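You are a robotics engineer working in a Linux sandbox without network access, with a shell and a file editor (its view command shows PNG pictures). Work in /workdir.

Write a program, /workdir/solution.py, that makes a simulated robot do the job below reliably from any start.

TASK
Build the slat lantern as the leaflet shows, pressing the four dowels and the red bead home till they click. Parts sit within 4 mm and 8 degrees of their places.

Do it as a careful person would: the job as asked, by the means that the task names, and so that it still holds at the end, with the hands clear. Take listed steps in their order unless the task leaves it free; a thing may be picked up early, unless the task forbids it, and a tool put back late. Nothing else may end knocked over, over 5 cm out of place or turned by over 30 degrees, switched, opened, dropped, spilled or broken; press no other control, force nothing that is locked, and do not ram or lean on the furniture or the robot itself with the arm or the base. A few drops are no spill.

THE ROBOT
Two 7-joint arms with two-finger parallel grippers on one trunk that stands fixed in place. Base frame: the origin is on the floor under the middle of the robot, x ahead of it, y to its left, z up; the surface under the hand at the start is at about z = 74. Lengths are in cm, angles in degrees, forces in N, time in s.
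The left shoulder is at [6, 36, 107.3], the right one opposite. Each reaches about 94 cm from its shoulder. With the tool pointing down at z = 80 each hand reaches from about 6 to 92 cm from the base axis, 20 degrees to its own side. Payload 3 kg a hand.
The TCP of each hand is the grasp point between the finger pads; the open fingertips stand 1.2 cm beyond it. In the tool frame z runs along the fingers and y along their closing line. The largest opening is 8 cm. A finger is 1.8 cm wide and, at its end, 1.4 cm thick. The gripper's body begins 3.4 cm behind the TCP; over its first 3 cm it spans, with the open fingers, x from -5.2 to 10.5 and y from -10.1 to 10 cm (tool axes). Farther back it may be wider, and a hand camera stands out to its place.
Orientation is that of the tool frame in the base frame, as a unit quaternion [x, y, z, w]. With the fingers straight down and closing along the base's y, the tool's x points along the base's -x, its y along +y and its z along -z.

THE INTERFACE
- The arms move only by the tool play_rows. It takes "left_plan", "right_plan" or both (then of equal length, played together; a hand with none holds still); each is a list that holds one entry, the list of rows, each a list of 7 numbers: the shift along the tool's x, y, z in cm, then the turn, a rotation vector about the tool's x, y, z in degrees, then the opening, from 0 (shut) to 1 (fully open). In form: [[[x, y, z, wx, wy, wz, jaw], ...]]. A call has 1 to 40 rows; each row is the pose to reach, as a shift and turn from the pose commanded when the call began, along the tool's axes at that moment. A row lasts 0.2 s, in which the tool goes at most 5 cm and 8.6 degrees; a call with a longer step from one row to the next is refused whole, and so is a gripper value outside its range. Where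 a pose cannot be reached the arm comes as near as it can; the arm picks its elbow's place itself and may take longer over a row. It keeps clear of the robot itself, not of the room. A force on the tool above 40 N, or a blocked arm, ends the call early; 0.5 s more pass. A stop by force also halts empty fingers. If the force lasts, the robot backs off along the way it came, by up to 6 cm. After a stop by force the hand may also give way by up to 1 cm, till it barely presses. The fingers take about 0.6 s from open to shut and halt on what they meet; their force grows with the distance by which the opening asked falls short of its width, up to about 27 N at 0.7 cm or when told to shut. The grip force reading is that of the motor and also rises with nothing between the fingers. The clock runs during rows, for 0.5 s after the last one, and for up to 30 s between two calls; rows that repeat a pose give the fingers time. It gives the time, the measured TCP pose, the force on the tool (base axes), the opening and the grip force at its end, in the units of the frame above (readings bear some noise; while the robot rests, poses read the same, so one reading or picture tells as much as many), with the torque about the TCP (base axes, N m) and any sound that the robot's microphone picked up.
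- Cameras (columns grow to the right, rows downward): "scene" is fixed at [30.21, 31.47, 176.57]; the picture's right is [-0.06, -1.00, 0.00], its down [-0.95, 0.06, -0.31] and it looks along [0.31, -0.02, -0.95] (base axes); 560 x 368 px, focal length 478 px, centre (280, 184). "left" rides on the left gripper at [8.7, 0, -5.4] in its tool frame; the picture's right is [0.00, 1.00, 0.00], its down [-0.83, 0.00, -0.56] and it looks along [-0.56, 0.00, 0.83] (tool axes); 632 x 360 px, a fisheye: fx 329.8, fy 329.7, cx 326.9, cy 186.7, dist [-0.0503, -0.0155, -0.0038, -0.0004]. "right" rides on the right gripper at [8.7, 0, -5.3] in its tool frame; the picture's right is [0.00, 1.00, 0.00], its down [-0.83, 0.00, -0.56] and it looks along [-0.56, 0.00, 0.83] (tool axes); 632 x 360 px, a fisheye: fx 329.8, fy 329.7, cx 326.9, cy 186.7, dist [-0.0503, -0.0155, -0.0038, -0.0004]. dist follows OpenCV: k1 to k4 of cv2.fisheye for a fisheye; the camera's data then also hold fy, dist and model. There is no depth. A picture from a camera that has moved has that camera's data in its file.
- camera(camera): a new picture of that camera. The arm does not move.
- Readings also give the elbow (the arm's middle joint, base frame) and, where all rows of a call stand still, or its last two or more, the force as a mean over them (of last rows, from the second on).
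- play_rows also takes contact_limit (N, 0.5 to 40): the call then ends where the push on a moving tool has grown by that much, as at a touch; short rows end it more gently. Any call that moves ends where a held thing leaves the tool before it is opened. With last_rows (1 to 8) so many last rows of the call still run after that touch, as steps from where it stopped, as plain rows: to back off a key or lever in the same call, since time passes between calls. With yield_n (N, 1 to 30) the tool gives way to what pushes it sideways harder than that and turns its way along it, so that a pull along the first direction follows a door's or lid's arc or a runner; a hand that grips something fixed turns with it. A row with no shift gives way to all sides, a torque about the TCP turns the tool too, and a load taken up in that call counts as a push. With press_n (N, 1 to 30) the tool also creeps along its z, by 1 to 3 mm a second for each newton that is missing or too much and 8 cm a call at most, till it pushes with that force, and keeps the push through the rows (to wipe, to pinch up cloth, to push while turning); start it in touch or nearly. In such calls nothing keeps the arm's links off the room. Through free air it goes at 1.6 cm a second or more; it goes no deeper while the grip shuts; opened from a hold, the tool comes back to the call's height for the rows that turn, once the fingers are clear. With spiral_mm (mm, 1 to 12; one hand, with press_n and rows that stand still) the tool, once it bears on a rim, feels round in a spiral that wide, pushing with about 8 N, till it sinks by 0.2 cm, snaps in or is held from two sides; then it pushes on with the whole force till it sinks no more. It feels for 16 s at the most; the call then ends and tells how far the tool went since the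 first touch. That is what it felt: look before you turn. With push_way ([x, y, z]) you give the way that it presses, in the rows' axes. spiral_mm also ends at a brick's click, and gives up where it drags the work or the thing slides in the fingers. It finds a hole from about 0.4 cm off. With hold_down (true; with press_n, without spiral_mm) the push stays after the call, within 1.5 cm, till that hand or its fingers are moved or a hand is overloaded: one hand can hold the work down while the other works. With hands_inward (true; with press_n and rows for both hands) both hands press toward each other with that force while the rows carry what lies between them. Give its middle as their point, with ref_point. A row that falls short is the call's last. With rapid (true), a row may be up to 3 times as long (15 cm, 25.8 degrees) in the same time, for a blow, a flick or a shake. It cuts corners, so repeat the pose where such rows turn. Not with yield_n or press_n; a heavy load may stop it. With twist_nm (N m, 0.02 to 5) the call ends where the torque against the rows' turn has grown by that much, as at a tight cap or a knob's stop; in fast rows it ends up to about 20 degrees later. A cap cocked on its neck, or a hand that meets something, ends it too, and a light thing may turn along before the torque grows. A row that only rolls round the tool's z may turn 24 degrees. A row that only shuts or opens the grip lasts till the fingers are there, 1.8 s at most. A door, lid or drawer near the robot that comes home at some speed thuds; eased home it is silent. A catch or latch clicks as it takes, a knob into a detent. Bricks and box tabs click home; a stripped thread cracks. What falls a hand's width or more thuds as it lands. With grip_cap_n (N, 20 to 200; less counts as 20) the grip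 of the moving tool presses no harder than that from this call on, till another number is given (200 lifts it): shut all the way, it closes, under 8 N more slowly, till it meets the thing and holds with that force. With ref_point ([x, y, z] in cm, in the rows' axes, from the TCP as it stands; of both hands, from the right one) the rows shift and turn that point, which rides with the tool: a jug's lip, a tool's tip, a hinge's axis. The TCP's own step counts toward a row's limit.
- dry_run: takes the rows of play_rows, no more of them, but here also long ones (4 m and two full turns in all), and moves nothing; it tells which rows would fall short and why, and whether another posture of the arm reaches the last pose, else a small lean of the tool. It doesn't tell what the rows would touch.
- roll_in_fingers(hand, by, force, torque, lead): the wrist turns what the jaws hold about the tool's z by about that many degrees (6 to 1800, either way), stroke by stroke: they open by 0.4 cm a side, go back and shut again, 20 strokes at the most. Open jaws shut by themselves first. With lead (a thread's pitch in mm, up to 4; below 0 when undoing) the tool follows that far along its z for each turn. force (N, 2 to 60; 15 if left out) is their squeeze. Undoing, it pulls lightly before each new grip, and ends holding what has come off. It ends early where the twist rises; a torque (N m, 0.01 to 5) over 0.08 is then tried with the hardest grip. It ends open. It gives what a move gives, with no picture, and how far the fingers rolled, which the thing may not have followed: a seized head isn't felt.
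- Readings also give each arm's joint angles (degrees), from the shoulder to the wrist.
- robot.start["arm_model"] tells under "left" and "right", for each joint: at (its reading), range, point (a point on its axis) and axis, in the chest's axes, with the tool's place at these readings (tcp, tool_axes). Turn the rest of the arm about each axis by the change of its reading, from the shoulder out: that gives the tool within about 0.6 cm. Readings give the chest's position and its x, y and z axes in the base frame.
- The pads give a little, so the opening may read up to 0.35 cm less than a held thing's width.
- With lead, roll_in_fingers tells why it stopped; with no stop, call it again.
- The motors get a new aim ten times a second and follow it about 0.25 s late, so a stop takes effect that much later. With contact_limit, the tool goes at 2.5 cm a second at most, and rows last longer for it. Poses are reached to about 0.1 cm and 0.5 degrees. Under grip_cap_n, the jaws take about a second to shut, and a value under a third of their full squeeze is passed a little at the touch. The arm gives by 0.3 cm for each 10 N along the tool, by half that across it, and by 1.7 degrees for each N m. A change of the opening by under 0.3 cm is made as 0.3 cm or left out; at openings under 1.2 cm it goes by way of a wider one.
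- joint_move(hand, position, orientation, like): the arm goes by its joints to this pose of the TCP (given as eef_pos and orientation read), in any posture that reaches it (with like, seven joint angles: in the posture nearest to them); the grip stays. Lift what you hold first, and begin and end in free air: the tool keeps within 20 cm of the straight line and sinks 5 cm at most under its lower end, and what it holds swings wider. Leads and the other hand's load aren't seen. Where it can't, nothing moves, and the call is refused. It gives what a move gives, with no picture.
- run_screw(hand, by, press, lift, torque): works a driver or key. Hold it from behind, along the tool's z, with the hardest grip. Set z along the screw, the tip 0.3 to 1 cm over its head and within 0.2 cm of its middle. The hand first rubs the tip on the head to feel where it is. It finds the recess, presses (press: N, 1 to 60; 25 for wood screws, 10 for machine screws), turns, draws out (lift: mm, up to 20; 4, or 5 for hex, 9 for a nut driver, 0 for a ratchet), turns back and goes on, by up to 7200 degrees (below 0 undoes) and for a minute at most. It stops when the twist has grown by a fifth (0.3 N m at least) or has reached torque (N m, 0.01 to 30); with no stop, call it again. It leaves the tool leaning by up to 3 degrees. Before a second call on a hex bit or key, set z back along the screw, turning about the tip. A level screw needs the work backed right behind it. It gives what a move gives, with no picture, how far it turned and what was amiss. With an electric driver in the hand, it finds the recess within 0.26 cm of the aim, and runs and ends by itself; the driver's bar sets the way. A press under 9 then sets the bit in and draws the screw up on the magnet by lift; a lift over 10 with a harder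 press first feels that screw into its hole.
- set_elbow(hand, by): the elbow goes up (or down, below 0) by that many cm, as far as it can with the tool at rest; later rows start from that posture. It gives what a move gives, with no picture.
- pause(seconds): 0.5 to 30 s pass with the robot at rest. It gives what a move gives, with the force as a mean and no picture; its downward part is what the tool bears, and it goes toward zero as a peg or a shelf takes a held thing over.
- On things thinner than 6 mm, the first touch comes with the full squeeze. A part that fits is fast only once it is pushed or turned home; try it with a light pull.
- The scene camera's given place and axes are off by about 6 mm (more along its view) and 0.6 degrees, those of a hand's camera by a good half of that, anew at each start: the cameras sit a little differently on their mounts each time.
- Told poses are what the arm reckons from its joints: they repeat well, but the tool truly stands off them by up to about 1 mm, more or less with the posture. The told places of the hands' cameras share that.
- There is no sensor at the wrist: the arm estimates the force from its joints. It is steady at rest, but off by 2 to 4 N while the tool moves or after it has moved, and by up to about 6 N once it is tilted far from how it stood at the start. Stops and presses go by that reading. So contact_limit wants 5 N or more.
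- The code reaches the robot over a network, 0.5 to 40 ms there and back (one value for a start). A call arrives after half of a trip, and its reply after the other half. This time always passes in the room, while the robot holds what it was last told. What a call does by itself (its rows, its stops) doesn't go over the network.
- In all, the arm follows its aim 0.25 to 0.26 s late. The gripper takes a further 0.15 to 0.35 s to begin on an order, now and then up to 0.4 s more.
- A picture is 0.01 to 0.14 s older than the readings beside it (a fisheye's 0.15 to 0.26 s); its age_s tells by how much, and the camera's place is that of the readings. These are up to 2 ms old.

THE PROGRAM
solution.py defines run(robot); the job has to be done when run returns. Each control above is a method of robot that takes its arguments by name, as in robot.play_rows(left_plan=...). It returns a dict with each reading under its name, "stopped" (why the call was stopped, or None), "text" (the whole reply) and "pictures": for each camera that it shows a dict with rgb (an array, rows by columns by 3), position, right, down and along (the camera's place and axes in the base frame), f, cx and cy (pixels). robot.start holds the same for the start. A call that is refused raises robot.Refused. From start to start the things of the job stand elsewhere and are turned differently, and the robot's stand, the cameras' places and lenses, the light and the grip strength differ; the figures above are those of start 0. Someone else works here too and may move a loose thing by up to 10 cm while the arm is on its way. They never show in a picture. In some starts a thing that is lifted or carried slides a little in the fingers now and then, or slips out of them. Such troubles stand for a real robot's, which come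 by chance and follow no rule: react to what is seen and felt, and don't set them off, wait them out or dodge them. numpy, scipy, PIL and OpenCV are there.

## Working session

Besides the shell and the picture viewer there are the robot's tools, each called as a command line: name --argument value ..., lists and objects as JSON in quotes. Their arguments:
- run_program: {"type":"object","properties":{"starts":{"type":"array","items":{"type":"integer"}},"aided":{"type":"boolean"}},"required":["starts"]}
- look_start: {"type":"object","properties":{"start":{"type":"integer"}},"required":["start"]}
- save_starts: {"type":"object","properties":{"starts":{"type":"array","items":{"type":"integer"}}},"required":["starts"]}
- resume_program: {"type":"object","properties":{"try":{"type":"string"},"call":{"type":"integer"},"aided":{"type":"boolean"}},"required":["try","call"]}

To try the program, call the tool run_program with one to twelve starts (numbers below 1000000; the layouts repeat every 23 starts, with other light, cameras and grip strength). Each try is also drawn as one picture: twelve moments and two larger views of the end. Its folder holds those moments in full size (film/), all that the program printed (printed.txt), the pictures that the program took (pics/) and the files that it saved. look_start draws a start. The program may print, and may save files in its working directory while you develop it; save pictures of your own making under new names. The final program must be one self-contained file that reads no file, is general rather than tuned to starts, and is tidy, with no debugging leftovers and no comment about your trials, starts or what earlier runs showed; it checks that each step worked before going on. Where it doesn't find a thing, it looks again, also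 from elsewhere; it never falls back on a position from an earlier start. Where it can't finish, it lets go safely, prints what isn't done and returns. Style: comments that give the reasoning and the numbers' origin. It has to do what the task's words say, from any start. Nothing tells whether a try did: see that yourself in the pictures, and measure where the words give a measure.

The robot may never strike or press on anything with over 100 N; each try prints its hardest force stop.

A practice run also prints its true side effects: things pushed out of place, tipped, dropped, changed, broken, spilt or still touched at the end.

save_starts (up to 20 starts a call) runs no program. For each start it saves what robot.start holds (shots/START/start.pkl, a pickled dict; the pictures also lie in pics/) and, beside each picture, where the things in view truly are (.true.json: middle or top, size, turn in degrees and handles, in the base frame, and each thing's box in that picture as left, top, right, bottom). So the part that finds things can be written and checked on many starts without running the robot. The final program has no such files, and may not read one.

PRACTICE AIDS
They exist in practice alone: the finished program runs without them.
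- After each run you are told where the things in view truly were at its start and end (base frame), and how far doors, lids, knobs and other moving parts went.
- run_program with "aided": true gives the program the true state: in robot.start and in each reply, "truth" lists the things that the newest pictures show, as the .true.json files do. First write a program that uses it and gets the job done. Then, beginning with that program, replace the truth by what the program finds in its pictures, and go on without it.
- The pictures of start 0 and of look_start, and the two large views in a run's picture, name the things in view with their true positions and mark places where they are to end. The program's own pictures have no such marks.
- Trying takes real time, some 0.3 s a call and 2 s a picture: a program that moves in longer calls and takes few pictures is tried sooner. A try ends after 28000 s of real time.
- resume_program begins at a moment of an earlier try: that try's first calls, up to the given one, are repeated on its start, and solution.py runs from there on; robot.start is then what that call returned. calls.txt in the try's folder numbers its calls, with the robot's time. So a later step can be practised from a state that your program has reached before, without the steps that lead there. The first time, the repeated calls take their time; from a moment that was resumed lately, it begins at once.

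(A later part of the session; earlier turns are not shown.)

```bash
cd /workdir && cat dev/parts/60_bench.py
```

```text
# ---------------------------------------------------------------------------------------------
# The bench: what lies where, and how the hands get about
# ---------------------------------------------------------------------------------------------
# Clearances. Things are known to about 0.15 cm, the room and the hand's own shape to about 0.4.
FINGER_ROOM, BODY_ROOM = 0.15, 0.55
TRAVEL_ROOMS = (2.0, 0.7, 0.35)  # in free moves the arm lags and cuts corners, so more is better
LOAD_ROOM = 0.6  # how high over things a load is carried, should it have slid down
TOUCH = 10.0  # a push that counts as a touch; the force reading is off by up to 6 N

# Where the hands look from, as seen from the table's near left corner: x, y, z, yaw, pitch. The
# yaws differ widely because only a turn about the vertical shows how a camera sits in its mount.
LOOKOUTS = {"left": [(6, -16, 23, 0, 0), (20, -14, 28, 0, -10), (18, -30, 21, -70, 0),
                     (16, -36, 20, 0, 0), (18, -42, 21, 55, 0), (8, -52, 25, -15, 0)],
            "right": [(6, -64, 26, 0, 0), (24, -68, 28, 0, -5), (12, -50, 22, 55, 0),
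                      (14, -58, 23, -30, 0)]}
KIT = ["base", "roof", "rack", "shade", "tea light", "bead"] + [c + " slat" for c in LAYERS] * 2


# A way is a list of poses, which are joined by straight lines, and of leaps, in which the joints go
# straight to new angles.
Leap = namedtuple("Leap", "pose joints")


def slide_of(name):
    """How far a load may slide down in the fingers and still be held."""
    return 1.8 if name == "shade" else 1.1


def at_height(arm, pose, z):
    return arm.drawn_in(Pose([*pose.pos[:2], z], pose.rot))


def in_way(arm, space, pose, width=None, load=None, room=None, limbs=True):
    """The things that the arm comes too near to at a pose; room is the clearance for all of it."""
    found = space.touched(arm.finger_pair(pose, width), room or FINGER_ROOM)
    for body in (HAND.at(pose), *(arm.limbs(pose) if limbs else ())):
        found |= space.touched(body, room or BODY_ROOM)
    if load:
        found |= space.touched(load.at((pose @ load.pose).lifted(-slide_of(load.name))), room or FINGER_ROOM)
    return found


class Postures:
    """Tells which postures keep an arm's limbs clear and its joints within their ranges.

    An arm that is too near to something or to a joint's end already, or too twisted, may only not get worse.
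    """

    def __init__(self, arm, space):
        self.arm, self.space = arm, space
        self.room = next((r for r in (BODY_ROOM, 0, -1, -2) if self.clear(arm.joints, r)), -3)
        self.most = max(TWIST_MOST, abs(arm.joints[2]) + 2)
        self.leeway = min(3, arm.linkage.leeway(arm.joints) - 1)

    def clear(self, joints, room):
        limbs = self.arm.limbs(self.arm.linkage.chain(joints)[0], joints)
        return not any(self.space.touched(limb, room) for limb in limbs)

    def fits(self, joints):
        return (self.arm.linkage.leeway(joints) > self.leeway and abs(joints[2]) <= self.most
                and self.clear(joints, self.room))

    def near_hand(self, pose, room):
        return in_way(self.arm, self.space, pose, load=self.arm.load, room=room, limbs=False)

    def run_through(self, joints, poses):
        """The joints at each of the poses, as far as they fit, and the most that the arm twists."""
        found, twist = [joints], 0
        for a, b in zip(poses, poses[1:]):
            for pose in self.arm.line(a, b, 2.5):
                joints = self.arm.linkage.follow(joints, pose)
                twist = max(twist, abs(joints[2]))
                if not self.fits(joints):
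                    return found, np.inf
            found.append(joints)
        return found, twist

    def can_leap(self, start, end, stray, steps):
        """Whether the joints can go straight from start to end; stray is how far the hand may swerve.

        With the wrist or the shoulder stretched out, the arm doesn't take the posture asked.
        """
        if end[5] < 3 or abs(end[1]) < 6:
            return False
        first, last = (self.arm.linkage.chain(joints)[0].pos for joints in (start, end))
        for share in np.linspace(1, 0, steps, endpoint=False):
            joints = start + share * (end - start)
            pose = self.arm.linkage.chain(joints)[0]
            if norm(pose.pos - first - share * (last - first)) > stray or pose.pos[2] < min(first[2], last[2]) - 4:
                return False
            if not self.fits(joints) or self.near_hand(pose, 0.5 + stray / 10):
                return False
        return True

    def with_elbow(self, way, then):
        """The way, with a swing of the elbow put in where the limbs need one; or None.

        then are the poses that follow on it.
        """
        poses = [self.arm.pose, *way, *then]
        plain, twist = self.run_through(self.arm.joints, poses)
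        best = (twist - 12, way)  # a swing has to be worth it
        for i in sorted({0, 1, len(way) // 2, len(way) - 1, len(way)} & set(range(len(plain)))):
            for sense in (1, -1) if best[0] > TWIST_EASY else ():
                for joints in self.arm.linkage.swings(plain[i], sense):
                    if not self.can_leap(plain[i], joints, 2, 2):
                        break
                    twist = self.run_through(joints, poses[i:])[1] if abs(joints[2]) < best[0] else np.inf
                    if twist < best[0]:
                        best = (twist, [*way[:i], Leap(poses[i], joints), *way[i:]])
        return best[1] if best[0] < np.inf else None


class Bench:
    def __init__(self, robot):
        self.robot = robot
        self.left, self.right = Arm(robot, "left"), Arm(robot, "right")
        self.room = None
        self.loose = []  # what stands on the table
        self.seated = []  # what sits in the rack or on the base
        self.failed = []  # the poses of grips that haven't worked

    def other(self, arm):
        return self.right if arm.side == "left" else self.left

    @property
    def things(self):
        return self.loose + self.seated

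    def named(self, name):
        return [t for t in self.loose if t.name == name]

    def on(self, holder):
        return [t for t in self.seated if t.holder is holder]

    def riders(self, holder):
        """What shows, besides its outline, where a thing stands: the parts on it, and open holes."""
        parts = [t for t in self.on(holder) if t.kind in ("dowel", "slat", "roof")]
        holes = places("dowel", parts) if holder.kind == "base" else []
        return parts + [Seated("hole", holder, place.lifted(DOWEL_SUNK)) for place in holes]

    def scene(self):
        """All that can hide something from a camera."""
        return [*self.things, self.room.leaflet, *(a.carried() for a in (self.left, self.right) if a.load)]

    # --- getting about ---
    def space(self, arm=None, without=(), also=()):
        """What is in the way; with an arm, the other arm too."""
        large, other = [*self.room.furniture, *also], arm and self.other(arm)
        if other:
            large += other.body() + ([other.carried()] if other.load else [])
        return Space([t for t in self.things if t not in without], large)

    def tracks(self, start, goal):
        """Tracks as seen from above: straight, with the turn first, by a place with room to turn in,
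        backing out from beside the leaflet first, and bowed to either side. All keep over the table."""
        yield [start, goal]
        yield [start, Pose(start.pos, goal.rot), goal]
        corner = self.room.corner
        middle, aside = corner.inward((start.pos + goal.pos) / 2), unit(cross(UP, goal.pos - start.pos))
        for x, y in ((middle[0], -18), (12, -18), (8, -26)):
            via = corner.outward([min(x, middle[0]), min(y, middle[1]), middle[2]])
            yield [start, Pose(via, start.rot), Pose(via, goal.rot), goal]
        if corner.inward(start.pos)[0] > 24:
            yield [start, start.shifted([-14, 0, 0]), goal]
        for via in (corner.outward(middle + bow * aside) for bow in (-9, 9, -16, 16)):
            if self.room.on_table(via, 6):
                yield [start, Pose(via, goal.rot), goal]

    def low_way(self, arm, track):
        """The track, just over whatever lies under it, so that a load can't fall far; and its cost."""
        space, level = Space(self.things, [self.room.table]), min(track[0].pos[2], track[-1].pos[2])
        poses = track[:1] + [p for a, b in zip(track, track[1:]) for p in arm.line(a, b, 1.5)]
        heights = [next((z for z in level + np.arange(0, 15, 0.5) if not in_way(
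            arm, space, at_height(arm, p, z), load=arm.load, room=LOAD_ROOM, limbs=False)), level + 15) for p in poses]
        heights = ndimage.maximum_filter1d(heights, 3)
        bends = np.r_[True, np.abs(np.diff(heights, 2)) > 0.01, True]
        way = [at_height(arm, p, z) for p, z, bend in zip(poses, heights, bends)
               if bend or any(p.close_to(corner) for corner in track)]
        return np.sum(heights - level + 2), [*way, track[-1]]

    def ways(self, arm, goal):
        """Ways to a goal, each with the room to be kept on it: low ones for a load, then ever higher
        ones, and last those that pass under the other hand."""
        tracks, (bottom, top) = list(self.tracks(arm.pose, goal)), sorted((arm.pose.pos[2], goal.pos[2]))
        if arm.load and norm((goal.pos - arm.pose.pos)[:2]) > 3:
            for _, way in sorted((self.low_way(arm, t) for t in tracks), key=lambda low: low[0]):
                yield way, TRAVEL_ROOMS[-1]
        levels = [top + rise for rise in (0, 3, 7, 12)] + [z for z in (bottom + 8, bottom + 3) if z < top]
        for room, level, track in itertools.product(TRAVEL_ROOMS, levels, tracks):
            yield [*(at_height(arm, p, level) for p in track), goal], room

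    def route(self, arm, goal, then=()):
        """A free way to a goal, or None."""
        if not arm.reaches(goal):
            return None
        postures = Postures(arm, self.space(arm))
        too_near = postures.near_hand

        def free(pose, room):
            found = too_near(pose, room)
            if arm.spare(pose) < -0.5 or not found <= near[room]:
                return False
            rising = norm((pose.pos - arm.pose.pos)[:2]) < 0.5 and pose.pos[2] >= arm.pose.pos[2]
            return not found or too_near(pose, 0.1) <= (touching if rising else set())

        # What the hand is near to at either end can't be given that much room on the way.
        near = {room: too_near(arm.pose, room) | too_near(goal, room) for room in TRAVEL_ROOMS}
        touching, failures = too_near(arm.pose, 0.1), 0
        for whole, room in self.ways(arm, goal):
            way = [b for a, b in zip([arm.pose] + whole, whole) if b is goal or not a.close_to(b)]
            if all(free(p, room) for a, b in zip([arm.pose] + way, way) for p in arm.line(a, b, 1.4)):
                way, failures = postures.with_elbow(way, then), failures + 1
                if way or failures > 12:
                    return way
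        return None

    def route_by_leap(self, arm, goal, then=()):
        """A way on which the arm first leaps back to its plain posture, with the hand upright; or None.

        After a grip that leans far over, the wrist may stand so that no straight line leads on.
        """
        postures, ghost = Postures(arm, self.space(arm)), copy.copy(arm)
        upright = from_vector(swing(goal.rot[:, 2], -UP)) @ goal.rot
        touching = postures.near_hand(arm.pose, 0.1)
        for rise in (0, 3, 7, 12):
            start = arm.drawn_in(arm.pose.lifted(rise))
            joints, twist = postures.run_through(arm.joints, [arm.pose, start])
            if twist == np.inf or any(postures.near_hand(p, 0.1) - touching for p in arm.line(arm.pose, start, 1)):
                break
            if postures.near_hand(start, 0.1):
                continue
            for higher, pos in itertools.product((0, 5, 10), (start.pos, goal.pos, arm.rest.pos)):
                ghost.pose = at_height(arm, Pose(pos, upright), max(start.pos[2], pos[2]) + higher)
                ghost.joints = arm.plain_posture(ghost.pose)
                steps = int(np.abs(ghost.joints - joints[-1]).max() / 3) + 2
                if postures.can_leap(joints[-1], ghost.joints, 12, steps):
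                    onward = self.route(ghost, goal, then)
                    if onward:
                        return [start, Leap(ghost.pose, ghost.joints), *onward]
        return None

    def get_clear(self, arm):
        """Takes a hand sideways off whatever it would scrape along as it rises, unless its load is
        threaded on something, which it would drag along."""
        space = self.space(arm)
        if arm.load and space.touched(arm.carried(), -0.3):
            return None
        too_near = Postures(arm, space).near_hand
        touching = too_near(arm.pose, 0.1)
        for far, bearing in itertools.product((0, 1, 2, 3.5), range(0, 360, 45)):
            aside = arm.pose.shifted(far * turn("z", bearing)[:, 0] + UP * min(far, 0.6))
            if all(too_near(p, 0.1) <= touching for p in arm.line(arm.pose, aside, 0.5)) and arm.reaches(aside):
                if not any(too_near(aside.lifted(rise), TRAVEL_ROOMS[-1]) for rise in (1, 2, 4, 7, 10)):
                    return far and arm.move(aside, pace=0.5, settle=1, contact_limit=TOUCH)
        return None

    def go(self, arm, way):
        """Follows a way and comes to rest; gives the reason of a stop, or None."""
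        if not way:
            return None
        for i, step in enumerate(way):
            if isinstance(step, Leap):
                return self.go(arm, way[:i]) or arm.leap(*step) or self.go(arm, way[i + 1:])
        pace = 2.5 if arm.load else 3.5
        # Only on the way down could something that stands unseen be caught against the table.
        if way[-1].pos[2] < min([arm.pose, *way][-2].pos[2] - 1, TABLE + 15):
            return arm.move(*way[:-1], pace=pace) or arm.move(way[-1], pace=0.5, settle=2, contact_limit=TOUCH)
        return arm.move(*way, pace=pace, settle=2)

    def way_out(self, arm, goal, then=()):
        """A way for a hand that has no plain one, or None."""
        self.get_clear(arm)
        return self.route(arm, goal, then) or self.route_by_leap(arm, goal, then)

    def travel(self, arm, goal, then=()):
        """Takes a hand to a goal in free air, in a posture from which it can go on through then."""
        way = self.route(arm, goal, then)
        if way is None:
            self.park(self.other(arm))
            way = self.way_out(arm, goal, then) or self.route(arm, goal, then[:1])
        if way is None:
            raise Trouble(f"there is no free way for the {arm.side} hand")
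        stopped = self.go(arm, way)
        trace("travel", arm.side, len(way), stopped, arm.pose.pos, arm.joints, arm.elbow)  # DEV
        if stopped:
            raise Trouble(f"the {arm.side} hand was stopped on its way ({stopped})")
        if not arm.pose.close_to(goal, 1.2):
            raise Trouble(f"the {arm.side} hand fell short of its goal")

    def park(self, arm):
        """Takes a hand out of the other one's way, to the front of its own shoulder."""
        if not arm.pose.close_to(arm.rest):
            self.go(arm, self.route(arm, arm.rest) or self.way_out(arm, arm.rest))

    # --- looking ---
    def look(self, arm):
        return View(arm.picture(), arm.camera, [arm.finger_pair(fat=0.15), *self.other(arm).body()])

    def tour(self):
        """Pictures of the whole table, from all lookouts that can be got to."""
        views = []
        for arm in (self.left, self.right):
            for x, y, z, yaw, pitch in LOOKOUTS[arm.side]:
                spot = arm.drawn_in(self.room.corner @ tool([x, y, z], yaw, pitch))
                if not self.route(arm, spot):
                    self.park(arm)
                if self.route(arm, spot):
                    self.travel(arm, spot)
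                    views.append(self.look(arm))
                    views[-1].hands += [arm.carried()] if arm.load else []
            self.park(arm)
        return views

    def survey(self):
        """Finds the room and the kit, and calibrates the cameras on it."""
        # Nothing is known yet but that the hands start in free air, high over the table's front.
        self.right.move(self.right.rest)
        for y, pitch in ((22, 8), (12, 15), (30, 15)):
            self.left.move(tool([56, y, TABLE + 31], 0, pitch), settle=2)
            first = self.look(self.left)
            self.room = find_room([first])
            if self.room:
                break
        else:
            raise Trouble("the leaflet isn't to be seen")
        views = [first] + self.tour()
        self.room = find_room(views) or self.room
        # Until the cameras are calibrated their views disagree, so each mark is sought in one alone.
        calibrate(views, find([n for n in KIT if is_mark(n)], views, self.room, count=1))
        self.room = find_room(views) or self.room
        self.loose = find(KIT, views, self.room)
        calibrate(views, self.loose)
        for thing in self.loose:
            fit(thing, best_views(thing, views, self.things), freedom_of(thing), self.things, (0.3,))
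            self.take_in(thing, views)

    def take_in(self, thing, views):
        """Notes what goes with a thing that has been found: the base's grain, the rack's dowels."""
        if thing.kind == "base":
            thing.pose = along_grain(thing, views, self.things)
        if thing.kind == "rack":
            self.seated = [t for t in self.seated if t.holder is not thing]
            dowels = [Seated("dowel", thing, Pose([k * RACK_PITCH, 0, RACK_FLOOR])) for k in (-1.5, -0.5, 0.5, 1.5)]
            self.seated += [dowel for dowel in dowels if is_wood(dowel, views, self.things)]

    def missing(self):
        """The names of the parts of the kit whose places aren't known."""
        known = self.things + [arm.load for arm in (self.left, self.right) if arm.load]
        return list((Counter(KIT + ["dowel"] * 4) - Counter(t.name for t in known)).elements())

    def is_there(self, thing, views, reaches=(0.8, 0.4, 0.2)):
        """Fits a thing, and what rides on it, to views; tells whether it is there."""
        before = thing.pose
        score = fit(thing, views, freedom_of(thing), self.scene(), reaches, self.riders(thing))
        trace("refit", thing.name, score, thing.pose.pos - before.pos, wrap(thing.pose.yaw - before.yaw))  # DEV
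        if score < enough(thing):
            thing.pose = before
        return score >= enough(thing)

    def seek_base(self, base, views):
        """Finds a base that has been shifted, by the uppermost flat part on it."""
        top = [base, *(t for t in self.on(base) if t.kind in ("slat", "roof"))][-1]
        before, place = base.pose, base.pose.inverse() @ top.pose
        guesses = Overview(views, self.room).guesses(top.name, [], place.pos[2])
        for pose in (g.pose @ t @ place.inverse() for g in guesses for t in turns_of(top)):
            base.pose = standing(*pose.pos[:2], pose.yaw)
            if abs(wrap(pose.yaw - before.yaw)) <= 45 and self.is_there(base, best_views(base, views, self.loose)):
                return
        base.pose = before

    def resurvey(self):
        """Looks the whole table over again and forgets what is no longer where it was; gives the views."""
        views = self.tour()
        for rack in self.named("rack"):  # it is fixed to the table, but its dowels may be gone
            self.take_in(rack, views)
        for thing in [t for t in self.loose if t.kind != "rack"]:
            if self.is_there(thing, best_views(thing, views, self.loose), (0.5, 0.25)):
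                continue
            trace("gone", thing.name, thing.pose.pos)  # DEV
            if thing.kind == "base":
                self.seek_base(thing, views)
            else:
                self.loose.remove(thing)
        return views

    def seek(self, name, views):
        found = find_anyhow(name, views, self.room, self.things)
        trace("missing", name, found and found.pose, found and found.pose.tilt)  # DEV
        if found:
            snap("found " + name, best_views(found, views, self.things, 2) or views[:1], [found])  # DEV
            self.loose.append(found)
            self.take_in(found, views)
```

```bash
cd /workdir && cat dev/parts/70_grips.py
```

```text
# ---------------------------------------------------------------------------------------------
# Grips and places
# ---------------------------------------------------------------------------------------------
# How high over a standing thing's foot the fingertips stay. They have to clear the ring (tea light),
# the plate (roof) and the knob (bead). The smooth shade is taken as deep as the gripper's body allows.
FLOORS = {"slat": 0.3, "light": 0.8, "shade": 3.0, "dowel": 7.6, "roof": 0.9, "bead": 0.45}
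PRESSED = ("dowel", "bead")
FRAIL = ("light", "shade")  # thin plastic and glass get the softest grip that there is
PAD = 0.45  # the point of the pads, beyond the TCP, that is put on the thing's axis
HOVER = 6.5  # a hand looks from this high over its grip; a whole slat is in view from there
ACROSS = np.array([0.0, 1.0, 0.0])  # the closing line, in the tool frame

Grip = namedtuple("Grip", "cost pose opening pitch offset skew")


def width_of(load):
    """How wide a load is between the fingers."""
    if load.kind == "slat":
        return SLAT_WIDE if abs(load.pose.rot[1, 1]) > 0.7 else SLAT_HIGH
    return 2 * (KNOB_RADIUS if load.kind == "roof" else load.high[0])


def pinch(spot, yaw, pitch, lean=0.0, opening=0.0):
    """The tool's pose with the pads over a spot and the lowest corner of the fingertips level with it."""
    pose = tool(spot, yaw, pitch) @ Pose(rot=turn("x", lean))
    return pose.lifted(np.abs(pose.rot[2]) @ [0.9, opening / 2 + 1.4, TIP - PAD]) @ Pose([0, 0, -PAD])


def grip_spots(thing, bearing):
    """Where the fingertips may go on a thing, by their offset from its middle; and the hand's yaws."""
    if thing.kind != "slat" and thing.pose.tilt < 8:
        spots = {0: thing.pose.outward(UP * FLOORS[thing.kind])}
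        if thing.kind == "shade":  # a higher grip keeps the hand over more of what stands around
            spots[2] = spots[0] + 1.2 * UP
        if thing.kind == "light":  # by its plastic flame it can be fetched from 0.8 farther away
            spots[4] = thing.pose.outward(UP * (LIGHT_HIGH + 0.3)) - 0.25 * turn("z", bearing)[:, 0]
        return spots, bearing + np.arange(0, 360, 15)
    x, y, z = thing.pose.rot.T
    if thing.kind == "slat":
        along, across, depth = x, y if abs(y[2]) < 0.7 else z, SLAT_HIGH / 2 - FLOORS["slat"]
    else:
        along, across, depth = z, cross(UP, z), min(thing.high[0] - 0.18, 0.6)
    offsets = {"shade": (0, -1, 1, -2, 2), "light": (-0.85,), "roof": (0,), "bead": (0,)}.get(
        thing.kind, (0, -1, 1, -2, 2, -3, 3, -4, 4, -4.7, 4.7))
    return {d: thing.middle + d * along - depth * UP for d in offsets}, heading(across) + np.array([90, -90])


def grips(thing, arm, askew=False):
    """The ways in which an arm could reach and grip a thing, the plainest first.

    A pitch about the closing line adds reach and takes the hand away from what stands beside the
    thing; so does a grip off a slat's middle. In a tight corner the closing line may also be askew
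    or lean, for the pads turn a slat square as they shut.
    """
    bearing, found = heading(thing.pose.pos - arm.shoulder), []
    spots, yaws = grip_spots(thing, bearing)
    width = width_of(held(thing, tool(thing.middle, yaws[0])))
    slants = itertools.product((0, -15, 15, -30, 30, -40, 40), (0, -6, 6, -12, 12)) if askew else [(0, 0)]
    for (skew, lean), yaw, offset, pitch in itertools.product(slants, yaws, spots, (0, *range(-44, 45, 8))):
        if abs(offset) + abs(skew) / 25 > 6:  # the pads would wedge the slat's end out
            continue
        slopes = np.abs(np.tan(np.radians([skew, lean])))
        span = width * np.hypot(1, slopes[0]) + slopes @ [1.8, 1.2]
        pose = pinch(spots[offset], yaw + skew, pitch, lean, span + 0.8)
        if arm.reaches(pose):
            cost = abs(pitch) / 12 + 0.8 * abs(offset) + abs(wrap(yaw - bearing)) / 70
            cost += abs(skew) / 10 + abs(lean) / 4 + max(0, 2 - arm.spare(pose)) / 2
            found += [Grip(cost + extra, pose, span + 2 * gap, pitch, offset, skew)
                      for gap, extra in ([(0.4, 0)] if askew else [(0.75, 0), (0.4, 0.4), (0.25, 1.5)])]
    return sorted(found, key=lambda grip: grip.cost)


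# A push on a slat: a spot on its side or in a hole and a direction, in its own frame, and the longest
# stroke. Pushed in the middle it goes straight; pushed near an end it turns, by 25 degrees at the most.
Push = namedtuple("Push", "spot way longest in_hole", defaults=[False])
HOOK_DEEP, HOOK_GAP = 0.7, 0.3  # how far under the top the fingertips go, and how far behind the side


def pushes(slat):
    half_long, half_wide, top = slat.high
    kinds = ((0, 0, 12), (0, -25, 12), (0, 25, 12), (-4.5, 0, 3.5), (4.5, 0, 3.5))
    across = [Push(np.array([x, -side * half_wide, top]), side * turn("z", swerve)[:, 1], longest)
              for x, swerve, longest in kinds for side in (1, -1)]
    return across + [Push(np.array([-side * half_long, 0, top]), np.array([side, 0, 0]), 12) for side in (1, -1)]


def pulls(slat):
    """Pushes by a hole, for a slat that has no room for a finger beside it."""
    ways = (((1, 0, 0), 12), ((0, 1, 0), 3.5), ((0, -1, 0), 3.5))
    return [Push(np.array([side * HOLE, 0, slat.high[2]]), side * np.array(way), longest, True)
            for way, longest in ways for side in (1, -1)]


def pushed(slat, push, length):
    """The slat after a stroke. With even friction it turns about a point 2.8 beyond its middle."""
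    x = push.spot[0]
    if x == 0 or push.way[1] == 0:
        return slat.at(slat.pose @ Pose(push.way * length))
    pivot = np.array([-2.8 * np.sign(x), 0, 0])
    angle = np.degrees(np.arctan(push.way[1] * length / (x - pivot[0])))
    return slat.at(slat.pose @ Pose(pivot, turn("z", angle)) @ Pose(-pivot))


def hooks(slat, arm, push):
    """The ways to put the shut fingertips just behind the spot of a push, the plainest first.

    The hand is 20 cm wide along its closing line but thin across it, so that it gets behind a slat
    that lies too near to the wall to be gripped.
    """
    edges = np.array(list(itertools.product((-0.9, 0.9), (-1.4, 1.4), np.linspace(-1, TIP, 23))))
    inward = slat.pose.rot @ np.round(push.way)
    found = []
    for yaw, pitch in itertools.product(range(0, 360, 15), range(-40, 41, 8)):
        hand = tool((0, 0, 0), heading(inward) + yaw, pitch)
        points = hand.outward(edges)
        lowest = points[:, 2].min()
        points = points[points[:, 2] <= lowest + HOOK_DEEP + 0.05]
        ahead = points @ inward
        bearing = points[ahead > ahead.max() - 0.02].mean(0)  # a corner, or the middle of a face
        pose = hand.shifted(slat.pose.outward(push.spot) - HOOK_GAP * inward - [*bearing[:2], lowest + HOOK_DEEP])
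        if arm.reaches(pose):
            cost = abs(pitch) / 12 + (yaw % 90 > 0) * 3 + abs(wrap(heading(inward) + yaw)) / 140
            found.append(Grip(cost, pose, 0.0, pitch, yaw, 0))
    return sorted(found, key=lambda grip: grip.cost)


def claws(slat, arm, push):
    """The ways to put a corner of the shut fingertips just over a hole, the plainest first.

    The corner dips in by 0.15 cm. That takes the slat along, as mere friction would not, provided
    that both of the flat edges that rise from the corner trail behind it.
    """
    way, found = slat.pose.rot @ push.way, []
    for yaw, pitch, lean in itertools.product(range(0, 360, 15), (16, 24, 32, -16, -24, -32, -40), (12, -12)):
        hand = tool((0, 0, 0), heading(way) + yaw, pitch) @ Pose(rot=turn("x", lean))
        low = -np.sign(hand.rot[2, :2])
        corner = hand.outward([*(low * [0.9, 1.4]), TIP])
        pose = hand.shifted(slat.pose.outward(push.spot) + 0.15 * way + 0.25 * UP - corner)
        if min(low * (way @ hand.rot[:, :2])) > -0.15 and arm.reaches(pose):
            found.append(Grip(abs(abs(pitch) - 22) / 8, pose, 0.0, pitch, yaw, 0))
    return sorted(found, key=lambda grip: grip.cost)


def held(thing, pose, width=None):
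    """The thing in the frame of the tool that grips it: the pads turn it square and draw it to their middle.

    Its top is toward the wrist where it has a choice, and a round thing's y axis is laid along the
    closing line. The width, if given, tells by which faces a slat is held.
    """
    own = pose.inverse() @ thing.pose
    x, y, z = own.rot.T
    if thing.kind == "slat":
        flat = abs(y[1]) > abs(z[1]) if width is None else width > (SLAT_WIDE + SLAT_HIGH) / 2 - 0.06
        face = y if flat else z
    else:
        face = unit(ACROSS - z * z[1])
    own = Pose([0, 0, PAD], from_vector(swing(face * np.sign(face[1]), ACROSS))) @ own.shifted([0, 0, -PAD])
    own = own.shifted(-ACROSS * own.outward(thing.centre)[1])
    if thing.kind in REVERSIBLE and own.rot[2, 2] > 0.14:
        own = thing.at(own).turned(OVER).pose
    if thing.is_round:
        own = frame(own.pos, own.rot[:, 2], cross(ACROSS, own.rot[:, 2]))
    # Of these two only the lower part is looked for: their tops lie in the hand's shadow.
    foot = {"light": [(0, LIGHT_RADIUS - 0.1), (0.1, LIGHT_RADIUS)], "bead": BEAD_FOOT}.get(thing.kind)
    if foot:
        radius, high = foot[-1][1], {"light": LIGHT_HIGH, "bead": BEAD_HIGH}[thing.kind]
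        lower = Round(foot + [(high / 2, radius)], LOOKS[thing.name][0])
        return Thing(thing.name, own, [lower, post(radius, high / 2, high)])
    return Thing(thing.name, own)


def approach(pose):
    """The way to a grip, along the fingers; the thing is in the middle of the picture all along it."""
    return [pose @ Pose([0, 0, -HOVER * share]) for share in (1, 0.6, 0.3, 0)]


def lift_off(thing, pose):
    """Where the hand rises to from a grip: straight up, a dowel till it is out of its hole."""
    return pose.lifted(2.8 if thing.kind == "dowel" else 1.0)


def places(name, done):
    """Where the next part of this name may go, in the base's frame; done lists the parts there."""
    kind, top = name.split()[-1], BASE_HIGH
    if kind == "dowel":
        spots = [standing(x, y, 0, top - DOWEL_SUNK) for x in (-HOLE, HOLE) for y in (-HOLE, HOLE)]
    elif kind == "slat":
        # The lowest pair lies along the base's grain, each further one across the one before.
        layer = LAYERS.index(name.split()[0])
        spots = [standing(0, 0, 90 * layer, top + layer * SLAT_HIGH) @ Pose([0, y, 0]) for y in (-HOLE, HOLE)]
    else:
        top += {"roof": len(LAYERS) * SLAT_HIGH, "bead": len(LAYERS) * SLAT_HIGH + KNOB_TOP}.get(kind, 0)
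        spots = [standing(0, 0, 0, top)]
    return [s for s in spots if not any(t.name == name and norm(t.place.pos - s.pos) < 3 for t in done)]


DOWEL_TOP = BASE_HIGH - DOWEL_SUNK + DOWEL_LONG


def entry(name):
    """How high over the base's foot a part is when it begins to engage, and when it is let go.

    A slat is let go on the dowels as soon as the inner finger comes to the shade's rim.
    """
    kind, seat = name.split()[-1], places(name, [])[0].pos[2]
    if kind == "slat":
        return DOWEL_TOP, BASE_HIGH + SHADE_HIGH
    return {"light": BASE_HIGH + RING_HIGH, "shade": BASE_HIGH + FLAME_TOP, "dowel": BASE_HIGH,
            "roof": DOWEL_TOP, "bead": seat + PIN_TOP - KNOB_TOP}[kind], seat
```

```bash
cd /workdir && cat dev/parts/75_plan.py dev/parts/80_hands.py
```

```text
# ---------------------------------------------------------------------------------------------
# Planning
# ---------------------------------------------------------------------------------------------
# A way to get at a thing. Its action is to "build" it in (the goal is a place on the base), to "shift"
# it (to a pose on the table) or to "push" it (by a stroke); blockers have to be moved first.
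Option = namedtuple("Option", "cost arm thing action grip goal blockers")


def aim_height(name):
    """How high over the base's foot a part is lined up: still clear of it, should it slide."""
    return entry(name)[0] + slide_of(name) + 0.5


def rests_for(thing):
    """How a thing may be put down, the best first, each with a cost.

    One grip turns a thing by a quarter at the most, about the closing line. So a slat that has
    fallen on its side is first stood on end, and then laid flat by its other faces. With a thing
    as low as the bead, the table leaves the hand no room for a full quarter.
    """
    upright = thing.stands or isinstance(thing, Seated)
    rests = [(UPRIGHT, 5)] if upright or thing.kind != "dowel" else []
    if not upright:
        rests += {"slat": [(ON_END, 8)], "light": [(TIPPED, 8)], "bead": [(TIPPED, 8)]}.get(thing.kind, [])
        rests += [(ON_SIDE, 30)] if thing.kind not in ("roof", "shade") else []
    return rests


def is_built_in(thing):
    return isinstance(thing, Seated) and thing.holder.kind == "base"


def room_for(option):
    """The room that the hand takes for an option."""
    poses = [option.grip.pose]
    if option.action == "push":
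        push, length = option.goal
        poses += [poses[0].shifted(option.thing.pose.rot @ push.way * length * share) for share in (0.5, 1)]
    return [HAND.at(pose) for pose in poses]


def up_to_free(options):
    """The options up to the first that nothing is in the way of."""
    for option in options:
        yield option
        if not option.blockers:
            return


class Planner(Bench):
    """Chooses grips, places and what to move first."""

    @property
    def base(self):
        for base in self.named("base"):
            return base
        raise Trouble("the base isn't to be seen")

    def lantern(self):
        """The room that the finished lantern takes."""
        return Thing("lantern", self.base.pose, [block(SLAT_LONG, SLAT_LONG, DOWEL_TOP)])

    def is_fresh(self, grip):
        """Whether a grip is unlike those that have failed."""
        return not any(norm(grip.pose.pos - pose.pos) < 0.8
                       and norm(to_vector(pose.rot.T @ grip.pose.rot)) < 10 for pose in self.failed)

    def movable(self, things):
        return all(t in self.things and t.kind in FLOORS and not is_built_in(t) for t in things)

    def blockers(self, arm, space, poses, width):
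        """The parts in the way of these poses, or None if something is that can't be moved."""
        found = set()
        for pose in poses:
            found |= in_way(arm, space, pose, width)
            if arm.spare(pose) < -0.5 or not self.movable(found):
                return None
        return found

    def is_clear(self, arm, space, poses, width, room=None):
        """Whether a hand can take all of these poses without moving anything first."""
        return all(arm.reaches(p) and not in_way(arm, space, p, width, room=room)
                   for p in poses) and arm.can_lean(poses[0], space)

    @staticmethod
    def ends(arm, load, spot):
        """The load's poses that suit a spot, each with the tool's pose; the easiest for the wrist first."""
        ends = [(spot @ t, spot @ t @ load.pose.inverse()) for t in turns_of(load)]
        return sorted(ends, key=lambda end: abs(arm.roll(end[1]) + ROLL_MIDDLE))

    def best_place(self, arm, load, room=None):
        """The place on the lantern, turned as suits the hand, where a load can go; or None."""
        space, opening = self.space(), width_of(load) + 0.8
        heights = (entry(load.name)[1], aim_height(load.name))
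        spots = [self.base.pose @ place for place in places(load.name, self.on(self.base))]
        # The far places come first, so that the hand never has to lean over what it has built.
        for spot in sorted(spots, key=lambda spot: -norm(spot.pos - arm.shoulder)):
            for pose, end in self.ends(arm, load, spot):
                poses = [end.lifted(TABLE + z - spot.pos[2]) for z in heights]
                if self.is_clear(arm, space, poses, opening, room):
                    return self.base.pose.inverse() @ pose
        return None

    def spots(self, thing, rest, waiting=()):
        """Poses on the table where a thing would be easy for the left hand to take, the best first.

        Best are those in the middle of the front, with room for a finger all round, and apart from the
        options that are waiting for the room. To right a thing the hand has to lean far over, so what
        isn't upright is kept apart from what is tall.
        """
        space = self.space(without=[thing], also=[self.lantern()])
        others = [t for t in self.things if t is not thing]
        parts, found = Space(others, [hand for option in waiting for hand in room_for(option)]), []
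        if rest is UPRIGHT:
            apart = [t for t in others if t in self.loose and not t.stands and thing.high[2] > 3]
        else:
            apart = [t for t in others if t.kind in ("base", "shade")]
        apart += [option.thing for option in waiting]
        yaws = (0, 90, 180, 270) if rest is not UPRIGHT else (0,) if thing.is_round else (0, 90)
        for x, y, yaw in itertools.product(np.arange(3, 30, 1.5), np.arange(-69, -8, 1.5), yaws):
            laid = thing.laid(self.room.corner.outward([x, y, 0]), turn("z", yaw) @ rest)
            on_table = self.room.on_table(laid.pose.outward(laid.bounds), 0.6).all()
            if on_table and not parts.touched(laid, 1.2):
                cost = abs(x - 10) + abs(y + 40) / 2 + yaw % 180 / 12 + 30 * len(parts.touched(laid, 2.4))
                cost += sum(4 * max(0, 22 - norm(laid.middle - t.middle)) for t in apart)
                found.append((cost + 100 * (norm(laid.middle - thing.middle) < 6), laid))
        ranked = (laid for _, laid in sorted(found, key=lambda f: f[0]))
        easy = (laid.pose for laid in ranked if rest is not UPRIGHT or any(
            self.blockers(self.left, space, approach(g.pose), g.opening) == set()
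            for g in grips(laid, self.left)[:18] if g.cost < 3))
        yield from itertools.islice(easy, 40 if rest is UPRIGHT else 160)

    def free_spot(self, arm, load, spots):
        """The first of the spots, turned as suits the hand, where it can put the load down; or None."""
        space, opening = self.space(also=self.other(arm).resting_body()), width_of(load) + 0.8
        for spot in spots:
            for pose, end in self.ends(arm, load, spot):
                # Where the fingertips would meet the table first, the load is let go a little over it.
                short = TABLE + 0.2 - arm.finger_pair(end, opening).lowest
                poses = approach(end.lifted(max(short, 0)))[::-1] + [end.lifted(3)]
                if short < 0.8 and self.is_clear(arm, space, poses, opening):
                    return pose
        return None

    def grip_options(self, thing, arm, goal_for, action, extra=0, askew=False):
        """The options by a grip; goal_for tells where the thing can go when it is held in some way."""
        space, goals, tried = self.space(also=self.other(arm).resting_body()), {}, []
        for grip in grips(thing, arm, askew):
            poor = thing.kind not in PRESSED and (abs(grip.offset) > 2 or grip.cost > 7)
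            poor |= thing.kind != "dowel" and thing.pose.tilt > 30
            if not self.is_fresh(grip) or action == "build" and poor:
                continue
            poses = approach(grip.pose)[::-1] + [lift_off(thing, grip.pose)]
            blockers = self.blockers(arm, space, poses, grip.opening)
            if blockers is None or thing in blockers or any(b <= blockers for b in tried):
                continue
            load = held(thing, grip.pose)
            if askew and space.touched(load.at(grip.pose @ load.pose), 0.05) - {thing, self.room.table}:
                continue  # as the pads turn the slat square, it would knock its neighbour away
            key = (*np.round(load.pose.pos * 4), *np.round(load.pose.rot.ravel() * 20))
            if key not in goals:
                goals[key] = goal_for(load)
            if goals[key] and arm.can_lean(grip.pose, space):
                tried.append(blockers)
                yield Option(grip.cost + extra, arm, thing, action, grip, goals[key], blockers)

    def build_options(self, thing, arm):
        return self.grip_options(thing, arm, lambda load: self.best_place(arm, load), "build")

    def shift_options(self, thing, arm, waiting, rest, extra, askew=False):
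        spots = lru_cache(lambda: list(self.spots(thing, rest, waiting)))
        return self.grip_options(thing, arm, lambda load: self.free_spot(arm, load, spots()), "shift", extra, askew)

    def sweep(self, slat, push):
        """The lengths of a push that a slat has room for, each with the parts that it would meet."""
        rest, swept = self.space(without=[slat], also=[self.lantern()]), set()
        beside = rest.touched(slat, 0.4)  # these it may brush along
        for length in np.arange(1.5, push.longest + 0.1, 1):
            end = pushed(slat, push, length)
            swept = swept | rest.touched(end, 0.4) - beside | rest.touched(end, -0.2)
            if not self.movable(swept) or not self.room.on_table(end.pose.outward(0.7 * end.bounds)).all():
                return
            yield length, swept

    def freeing(self, slat, arm, push):
        """The lengths of a push that take a slat to where it can be gripped, each with the parts in the way."""
        rest, tried = self.space(without=[slat], also=[self.lantern()]), []
        for length, swept in self.sweep(slat, push):
            end = pushed(slat, push, length)
            # A slat may not go quite as reckoned, so a grip has to be free a little earlier, too.
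            earlier = pushed(slat, push, length - 0.6).pose @ end.pose.inverse()
            for grip in [g for g in grips(end, arm) if g.cost < 7 and g.opening > SLAT_WIDE + 0.6][:80]:
                poses = [grip.pose, earlier @ grip.pose, approach(grip.pose)[0]]
                blockers = self.blockers(arm, rest, poses, grip.opening)
                if blockers is not None and not any(b <= swept | blockers for b in tried):
                    tried.append(swept | blockers)
                    yield length, swept | blockers
            if any(b <= swept for b in tried):
                return

    def push_options(self, slat, arm, push, strokes):
        """The options for a push, by strokes that are given with the parts in their way."""
        space, rest = (self.space(without=ones, also=self.other(arm).resting_body()) for ones in ([], [slat]))
        way = slat.pose.rot @ push.way
        if push.in_hole and not self.room.on_table(slat.pose.outward(push.spot), 0.5):
            return
        checked = ((hook, self.blockers(arm, space, approach(hook.pose)[::-1], 0))
                   for hook in (claws if push.in_hole else hooks)(slat, arm, push) if self.is_fresh(hook))
        starts = list(itertools.islice((c for c in checked if c[1] is not None and slat not in c[1]), 20))
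        for length, in_front in strokes if starts else ():
            for hook, above in starts:
                poses = [hook.pose.shifted(way * d) for d in np.arange(length + HOOK_GAP, 0, -1.5)]
                along = self.blockers(arm, rest, poses + approach(poses[0])[:-1], 0)
                if along is not None and all(arm.reaches(p) for p in poses):
                    yield Option(5 + hook.cost + length / 4, arm, slat, "push", hook, (push, length),
                                 in_front | above | along)
                    if above | along <= in_front:
                        break

    def searches(self, things, build, awkward, waiting):
        """Groups of searches for options, from the plain ones to the awkward ones, if these are wanted."""
        def by_strokes(kinds):
            return [itertools.chain(*(self.push_options(t, arm, push, self.freeing(t, arm, push)) for push in kinds(t)))
                    for t in loose if t.kind == "slat" and t.stands for arm in arms]

        arms, loose = (self.left, self.right), [t for t in things if self.movable([t])]
        yield [self.build_options(t, self.left) for t in things if build]
        yield [self.build_options(t, self.right) for t in things if t.kind == "dowel" and build]
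        for rank, arm in itertools.product(range(3), arms):
            yield [self.shift_options(t, arm, waiting, *rest) for t in loose for rest in rests_for(t)[rank:rank + 1]]
        yield by_strokes(pushes)
        if awkward:
            yield by_strokes(pulls)
            for arm in arms:
                yield [self.shift_options(t, arm, waiting, *rest, askew=True) for t in loose if t.kind == "slat"
                       for rest in rests_for(t)[::2]]

    def options(self, things, build, awkward, waiting):
        """The options for some things, the best first. The plain ones spare the search for others."""
        found = []
        for group in self.searches(things, build, awkward, waiting):
            found += [option for search in group for option in up_to_free(search)]
            if any(not option.blockers for option in found):
                break
        return sorted(found, key=lambda option: option.cost + 8 * len(option.blockers))

    def first_move(self, things, build, awkward=False, waiting=(), known=None):
        """What to do first in order to get at one of the things, or None.

        waiting are the options that wait for these to be moved; known keeps the options found.
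        """
        known = {} if known is None else known
        key = (tuple(things), build)
        if key not in known:
            known[key] = self.options(things, build, awkward, waiting)
        for option in known[key]:
            if not option.blockers:
                return option
            if option.blockers & {o.thing for o in waiting} or len(waiting) >= 3:
                continue
            moves = [self.first_move([b], False, awkward, (*waiting, option), known) for b in option.blockers]
            if all(moves):
                return min(moves, key=lambda move: move.cost)
        return None

    def detour(self, thing):
        """A push, of a slat or of one beside it, that frees nothing yet but opens a way to do so; or None."""
        near = [t for t in self.loose if t.kind == "slat" and t.stands and thing.distance(t.skin()).min() < 3]
        for kinds, slat, arm in itertools.product((pushes, pulls), near, (self.left, self.right)):
            for push in kinds(slat):
                strokes = [stroke for stroke in self.sweep(slat, push) if stroke[0] in (3.5, 7.5)]
                for option in [o for o in self.push_options(slat, arm, push, strokes) if not o.blockers]:
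                    before, slat.pose = slat.pose, pushed(slat, *option.goal).pose
                    leads_on, slat.pose = self.first_move([thing], True), before
                    if leads_on:
                        return option
        return None

    def hemmed_in(self, thing):
        """Whether a part lies so near to the base that the growing lantern would bar every grip."""
        if norm(thing.pose.pos - self.base.pose.pos) > 20 or thing.kind not in ("slat", "roof", "bead"):
            return False
        space = self.space(without=self.seated, also=[self.lantern()])
        return all(self.blockers(self.left, space, approach(g.pose), g.opening) is None
                   for g in grips(thing, self.left) if g.cost < 5)
# ---------------------------------------------------------------------------------------------
# Handling parts
# ---------------------------------------------------------------------------------------------
def holds(arm, load):
    """Whether the opening is that of the load; the pads give by up to 0.35."""
    widths = [width_of(load), 2 * FLAME_RADIUS] if load.kind == "light" else [width_of(load)]
    return any(-0.5 < arm.width - width < 0.25 for width in widths)


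def ways_to_sit(arm):
    """Starts for a fit of the load, each with its freedom and with how far it may lead.

    The pads leave a load free in their own plane only: it may slide down and swing about them.
    One view can't tell the bead's depth from its height, so it is first taken not to have slid.
    """
    load, pads = arm.carried(), arm.pose @ Pose([0, 0, PAD])
    if load.kind == "bead":
        yield load, (0.3, 0.1, 0, 0, 0, 0), 0.4
        yield load, (0.05, 0.1, 1, 0, 0.5, 0), 1.5
        return
    squeezed = np.abs(arm.load.pose.rot[1]).round()  # its axis along the closing line
    freedom = np.r_[1 - 0.9 * squeezed, (0.6 + 7.4 * squeezed) * [1, 1, not load.is_round]]
    for slide, swung in [(0, 0), *itertools.product((0.8, 1.8), (0, -20, 20))]:
        pose = pads @ Pose(rot=turn("y", swung)) @ pads.inverse() @ load.pose.lifted(-slide)
        yield load.at(pose), (0.3, 0.3, 1, 3, 3, 3) if load.kind == "roof" else freedom, 5


class Handler(Planner):
    """Picks parts up, pushes them and puts them down."""

    def reach_for(self, arm, thing, pose, then=()):
        """Looks at a thing from above a grip, and goes down to that grip.

        then are the poses that are to follow, for which the elbow is set beforehand.
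        """
        own = thing.pose.inverse() @ pose
        self.failed.append(pose)  # till it has worked
        self.travel(arm, arm.drawn_in(approach(pose)[0]), [pose, *then])
        view = self.look(arm)
        found = self.is_there(getattr(thing, "holder", thing), [view])
        snap("over " + thing.name, [view], [thing])  # DEV
        if not found:
            self.failed.pop()
            self.loose = [t for t in self.loose if t is not thing]
            raise Trouble(f"the {thing.name} isn't where it was")
        way = approach(thing.pose @ own)
        stopped = arm.move(way[1], way[-1], pace=0.5, settle=1, contact_limit=TOUCH)
        trace("down", stopped, arm.pose.pos - way[-1].pos, arm.force, arm.joints)  # DEV
        if not arm.pose.close_to(way[-1]):
            arm.move(way[0])
            raise Trouble(f"the fingers met something on their way to the {thing.name}")
        self.failed.pop()

    @staticmethod
    def lower(arm, goal, pace=0.25, limit=7.0):
        """Goes down gently till it touches; gives how far short of the goal it ended."""
        stopped = arm.move(goal, pace=pace, contact_limit=limit)
        trace("lower", stopped, arm.pose.pos - goal.pos, arm.force, arm.width)  # DEV
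        return arm.pose.pos[2] - goal.pos[2]

    @staticmethod
    def draw_back(arm):
        arm.move(arm.drawn_in(approach(arm.pose)[0]), pace=2, settle=2)

    def pick(self, arm, thing, grip, bound):
        """Grips and lifts a thing; bound is the pose that the thing is bound for."""
        arm.set_fingers(grip.opening)
        self.reach_for(arm, thing, grip.pose, [bound @ held(thing, grip.pose).pose.inverse()])
        pose = arm.pose
        for width in np.arange(grip.opening - 0.4, SLAT_WIDE, -0.4) if grip.skew else ():
            arm.set_fingers(width)  # shut at once, they would flick the slat away instead of turning it
        arm.set_fingers(0, grip_cap_n=20 if thing.kind in FRAIL else 200)
        load = held(thing, pose, arm.width)
        trace("gripped", thing.name, arm.width, arm.force, load.pose)  # DEV
        if not holds(arm, load):
            self.failed.append(grip.pose)
            self.let_go(arm, grip.opening)
            raise Trouble(f"the fingers missed the {thing.name}")
        (self.loose if thing in self.loose else self.seated).remove(thing)
        arm.load, arm.source = load, thing
        stopped = arm.move(lift_off(thing, arm.pose), pace=1.2)
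        trace("lifted", stopped, arm.width, arm.force)  # DEV
        self.check_grip(arm)

    @staticmethod
    def check_grip(arm):
        if not holds(arm, arm.load):
            raise Trouble(f"the {arm.load.name} has slipped out of the fingers")

    def let_go(self, arm, opening=None):
        """Opens by 0.4 on each side, unless an opening is given, and draws back."""
        opening, arm.load = opening or width_of(arm.load) + 0.8, None
        arm.set_fingers(opening)
        self.draw_back(arm)

    def see_load(self, arm, views):
        """Finds how the load sits in the fingers, and tells if it could."""
        self.check_grip(arm)
        best, found = FOUND, None
        for start, freedom, farthest in ways_to_sit(arm):
            load = copy.copy(start)
            score = fit(load, views, freedom, self.things, (1.0, 0.5, 0.25, 0.15))
            trace("load", load.name, score, arm.carried().pose.inverse() @ load.pose)  # DEV
            if score > best and norm(load.middle - start.middle) < farthest:
                best, found = score, load
            if best > 0.52:  # false fits stay under this
                break
        if found:
            arm.load = found.at(arm.pose.inverse() @ found.pose)
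        found or snap("noload", views, [arm.carried()])  # DEV
        return found is not None

    def put_down(self, arm, thing):
        """Stands the load where thing is: on the table, or back in the rack."""
        def end():
            turns = [thing.pose @ t @ arm.load.pose.inverse() for t in turns_of(thing)]
            return min(turns, key=lambda pose: norm(to_vector(pose.rot.T @ planned.rot)))

        planned = thing.pose @ arm.load.pose.inverse()
        self.travel(arm, lift_off(thing, planned).lifted(slide_of(thing.name)), [planned])
        view = self.look(arm)
        self.see_load(arm, [view])  # one that points away from the camera is put down by touch alone
        snap("put " + arm.load.name, [view], [arm.carried(), thing])  # DEV
        arm.move(lift_off(thing, end()), pace=1)
        if self.lower(arm, end().lifted(-0.4)) > 1.2:
            arm.move(lift_off(thing, end()), pace=1)
            raise Trouble(f"something is in the way of the {thing.name}")
        self.check_grip(arm)
        (self.seated if isinstance(thing, Seated) else self.loose).append(thing)
        self.let_go(arm)
        if 5 < thing.pose.tilt < 30:
            thing.pose = thing.laid(thing.middle, UPRIGHT).pose
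        if not self.is_there(getattr(thing, "holder", thing), [self.look(arm)]):
            raise Trouble(f"the {thing.name} hasn't stayed where it was put")

    def push(self, arm, slat, hook, push, length):
        """Pushes a slat along the table with the shut fingertips."""
        def stroke():
            return slat.pose.rot @ push.way

        arm.set_fingers(0)
        self.reach_for(arm, slat, hook.pose, [hook.pose.shifted(stroke() * length)])
        if push.in_hole:
            self.lower(arm, arm.pose.lifted(-0.9), limit=5)
        start = arm.pose
        stopped = arm.move(start.shifted(stroke() * (length + HOOK_GAP)), pace=0.5, settle=1, contact_limit=TOUCH)
        gone = (arm.pose.pos - start.pos) @ stroke() - HOOK_GAP
        trace("pushed", stopped, length, gone, arm.force)  # DEV
        arm.move(arm.pose.shifted(-HOOK_GAP * stroke()))
        slat.pose = pushed(slat, push, max(gone, 0)).pose
        self.draw_back(arm)
        self.failed.append(hook.pose)  # should the slat not have followed, it is tried in another way
        view = self.look(arm)
        found = self.is_there(slat, [view], (1.6, 0.8, 0.4, 0.2))
        snap("pushed", [view], [slat])  # DEV
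        if not found:
            raise Trouble(f"the {slat.name} hasn't gone where it was pushed")
```

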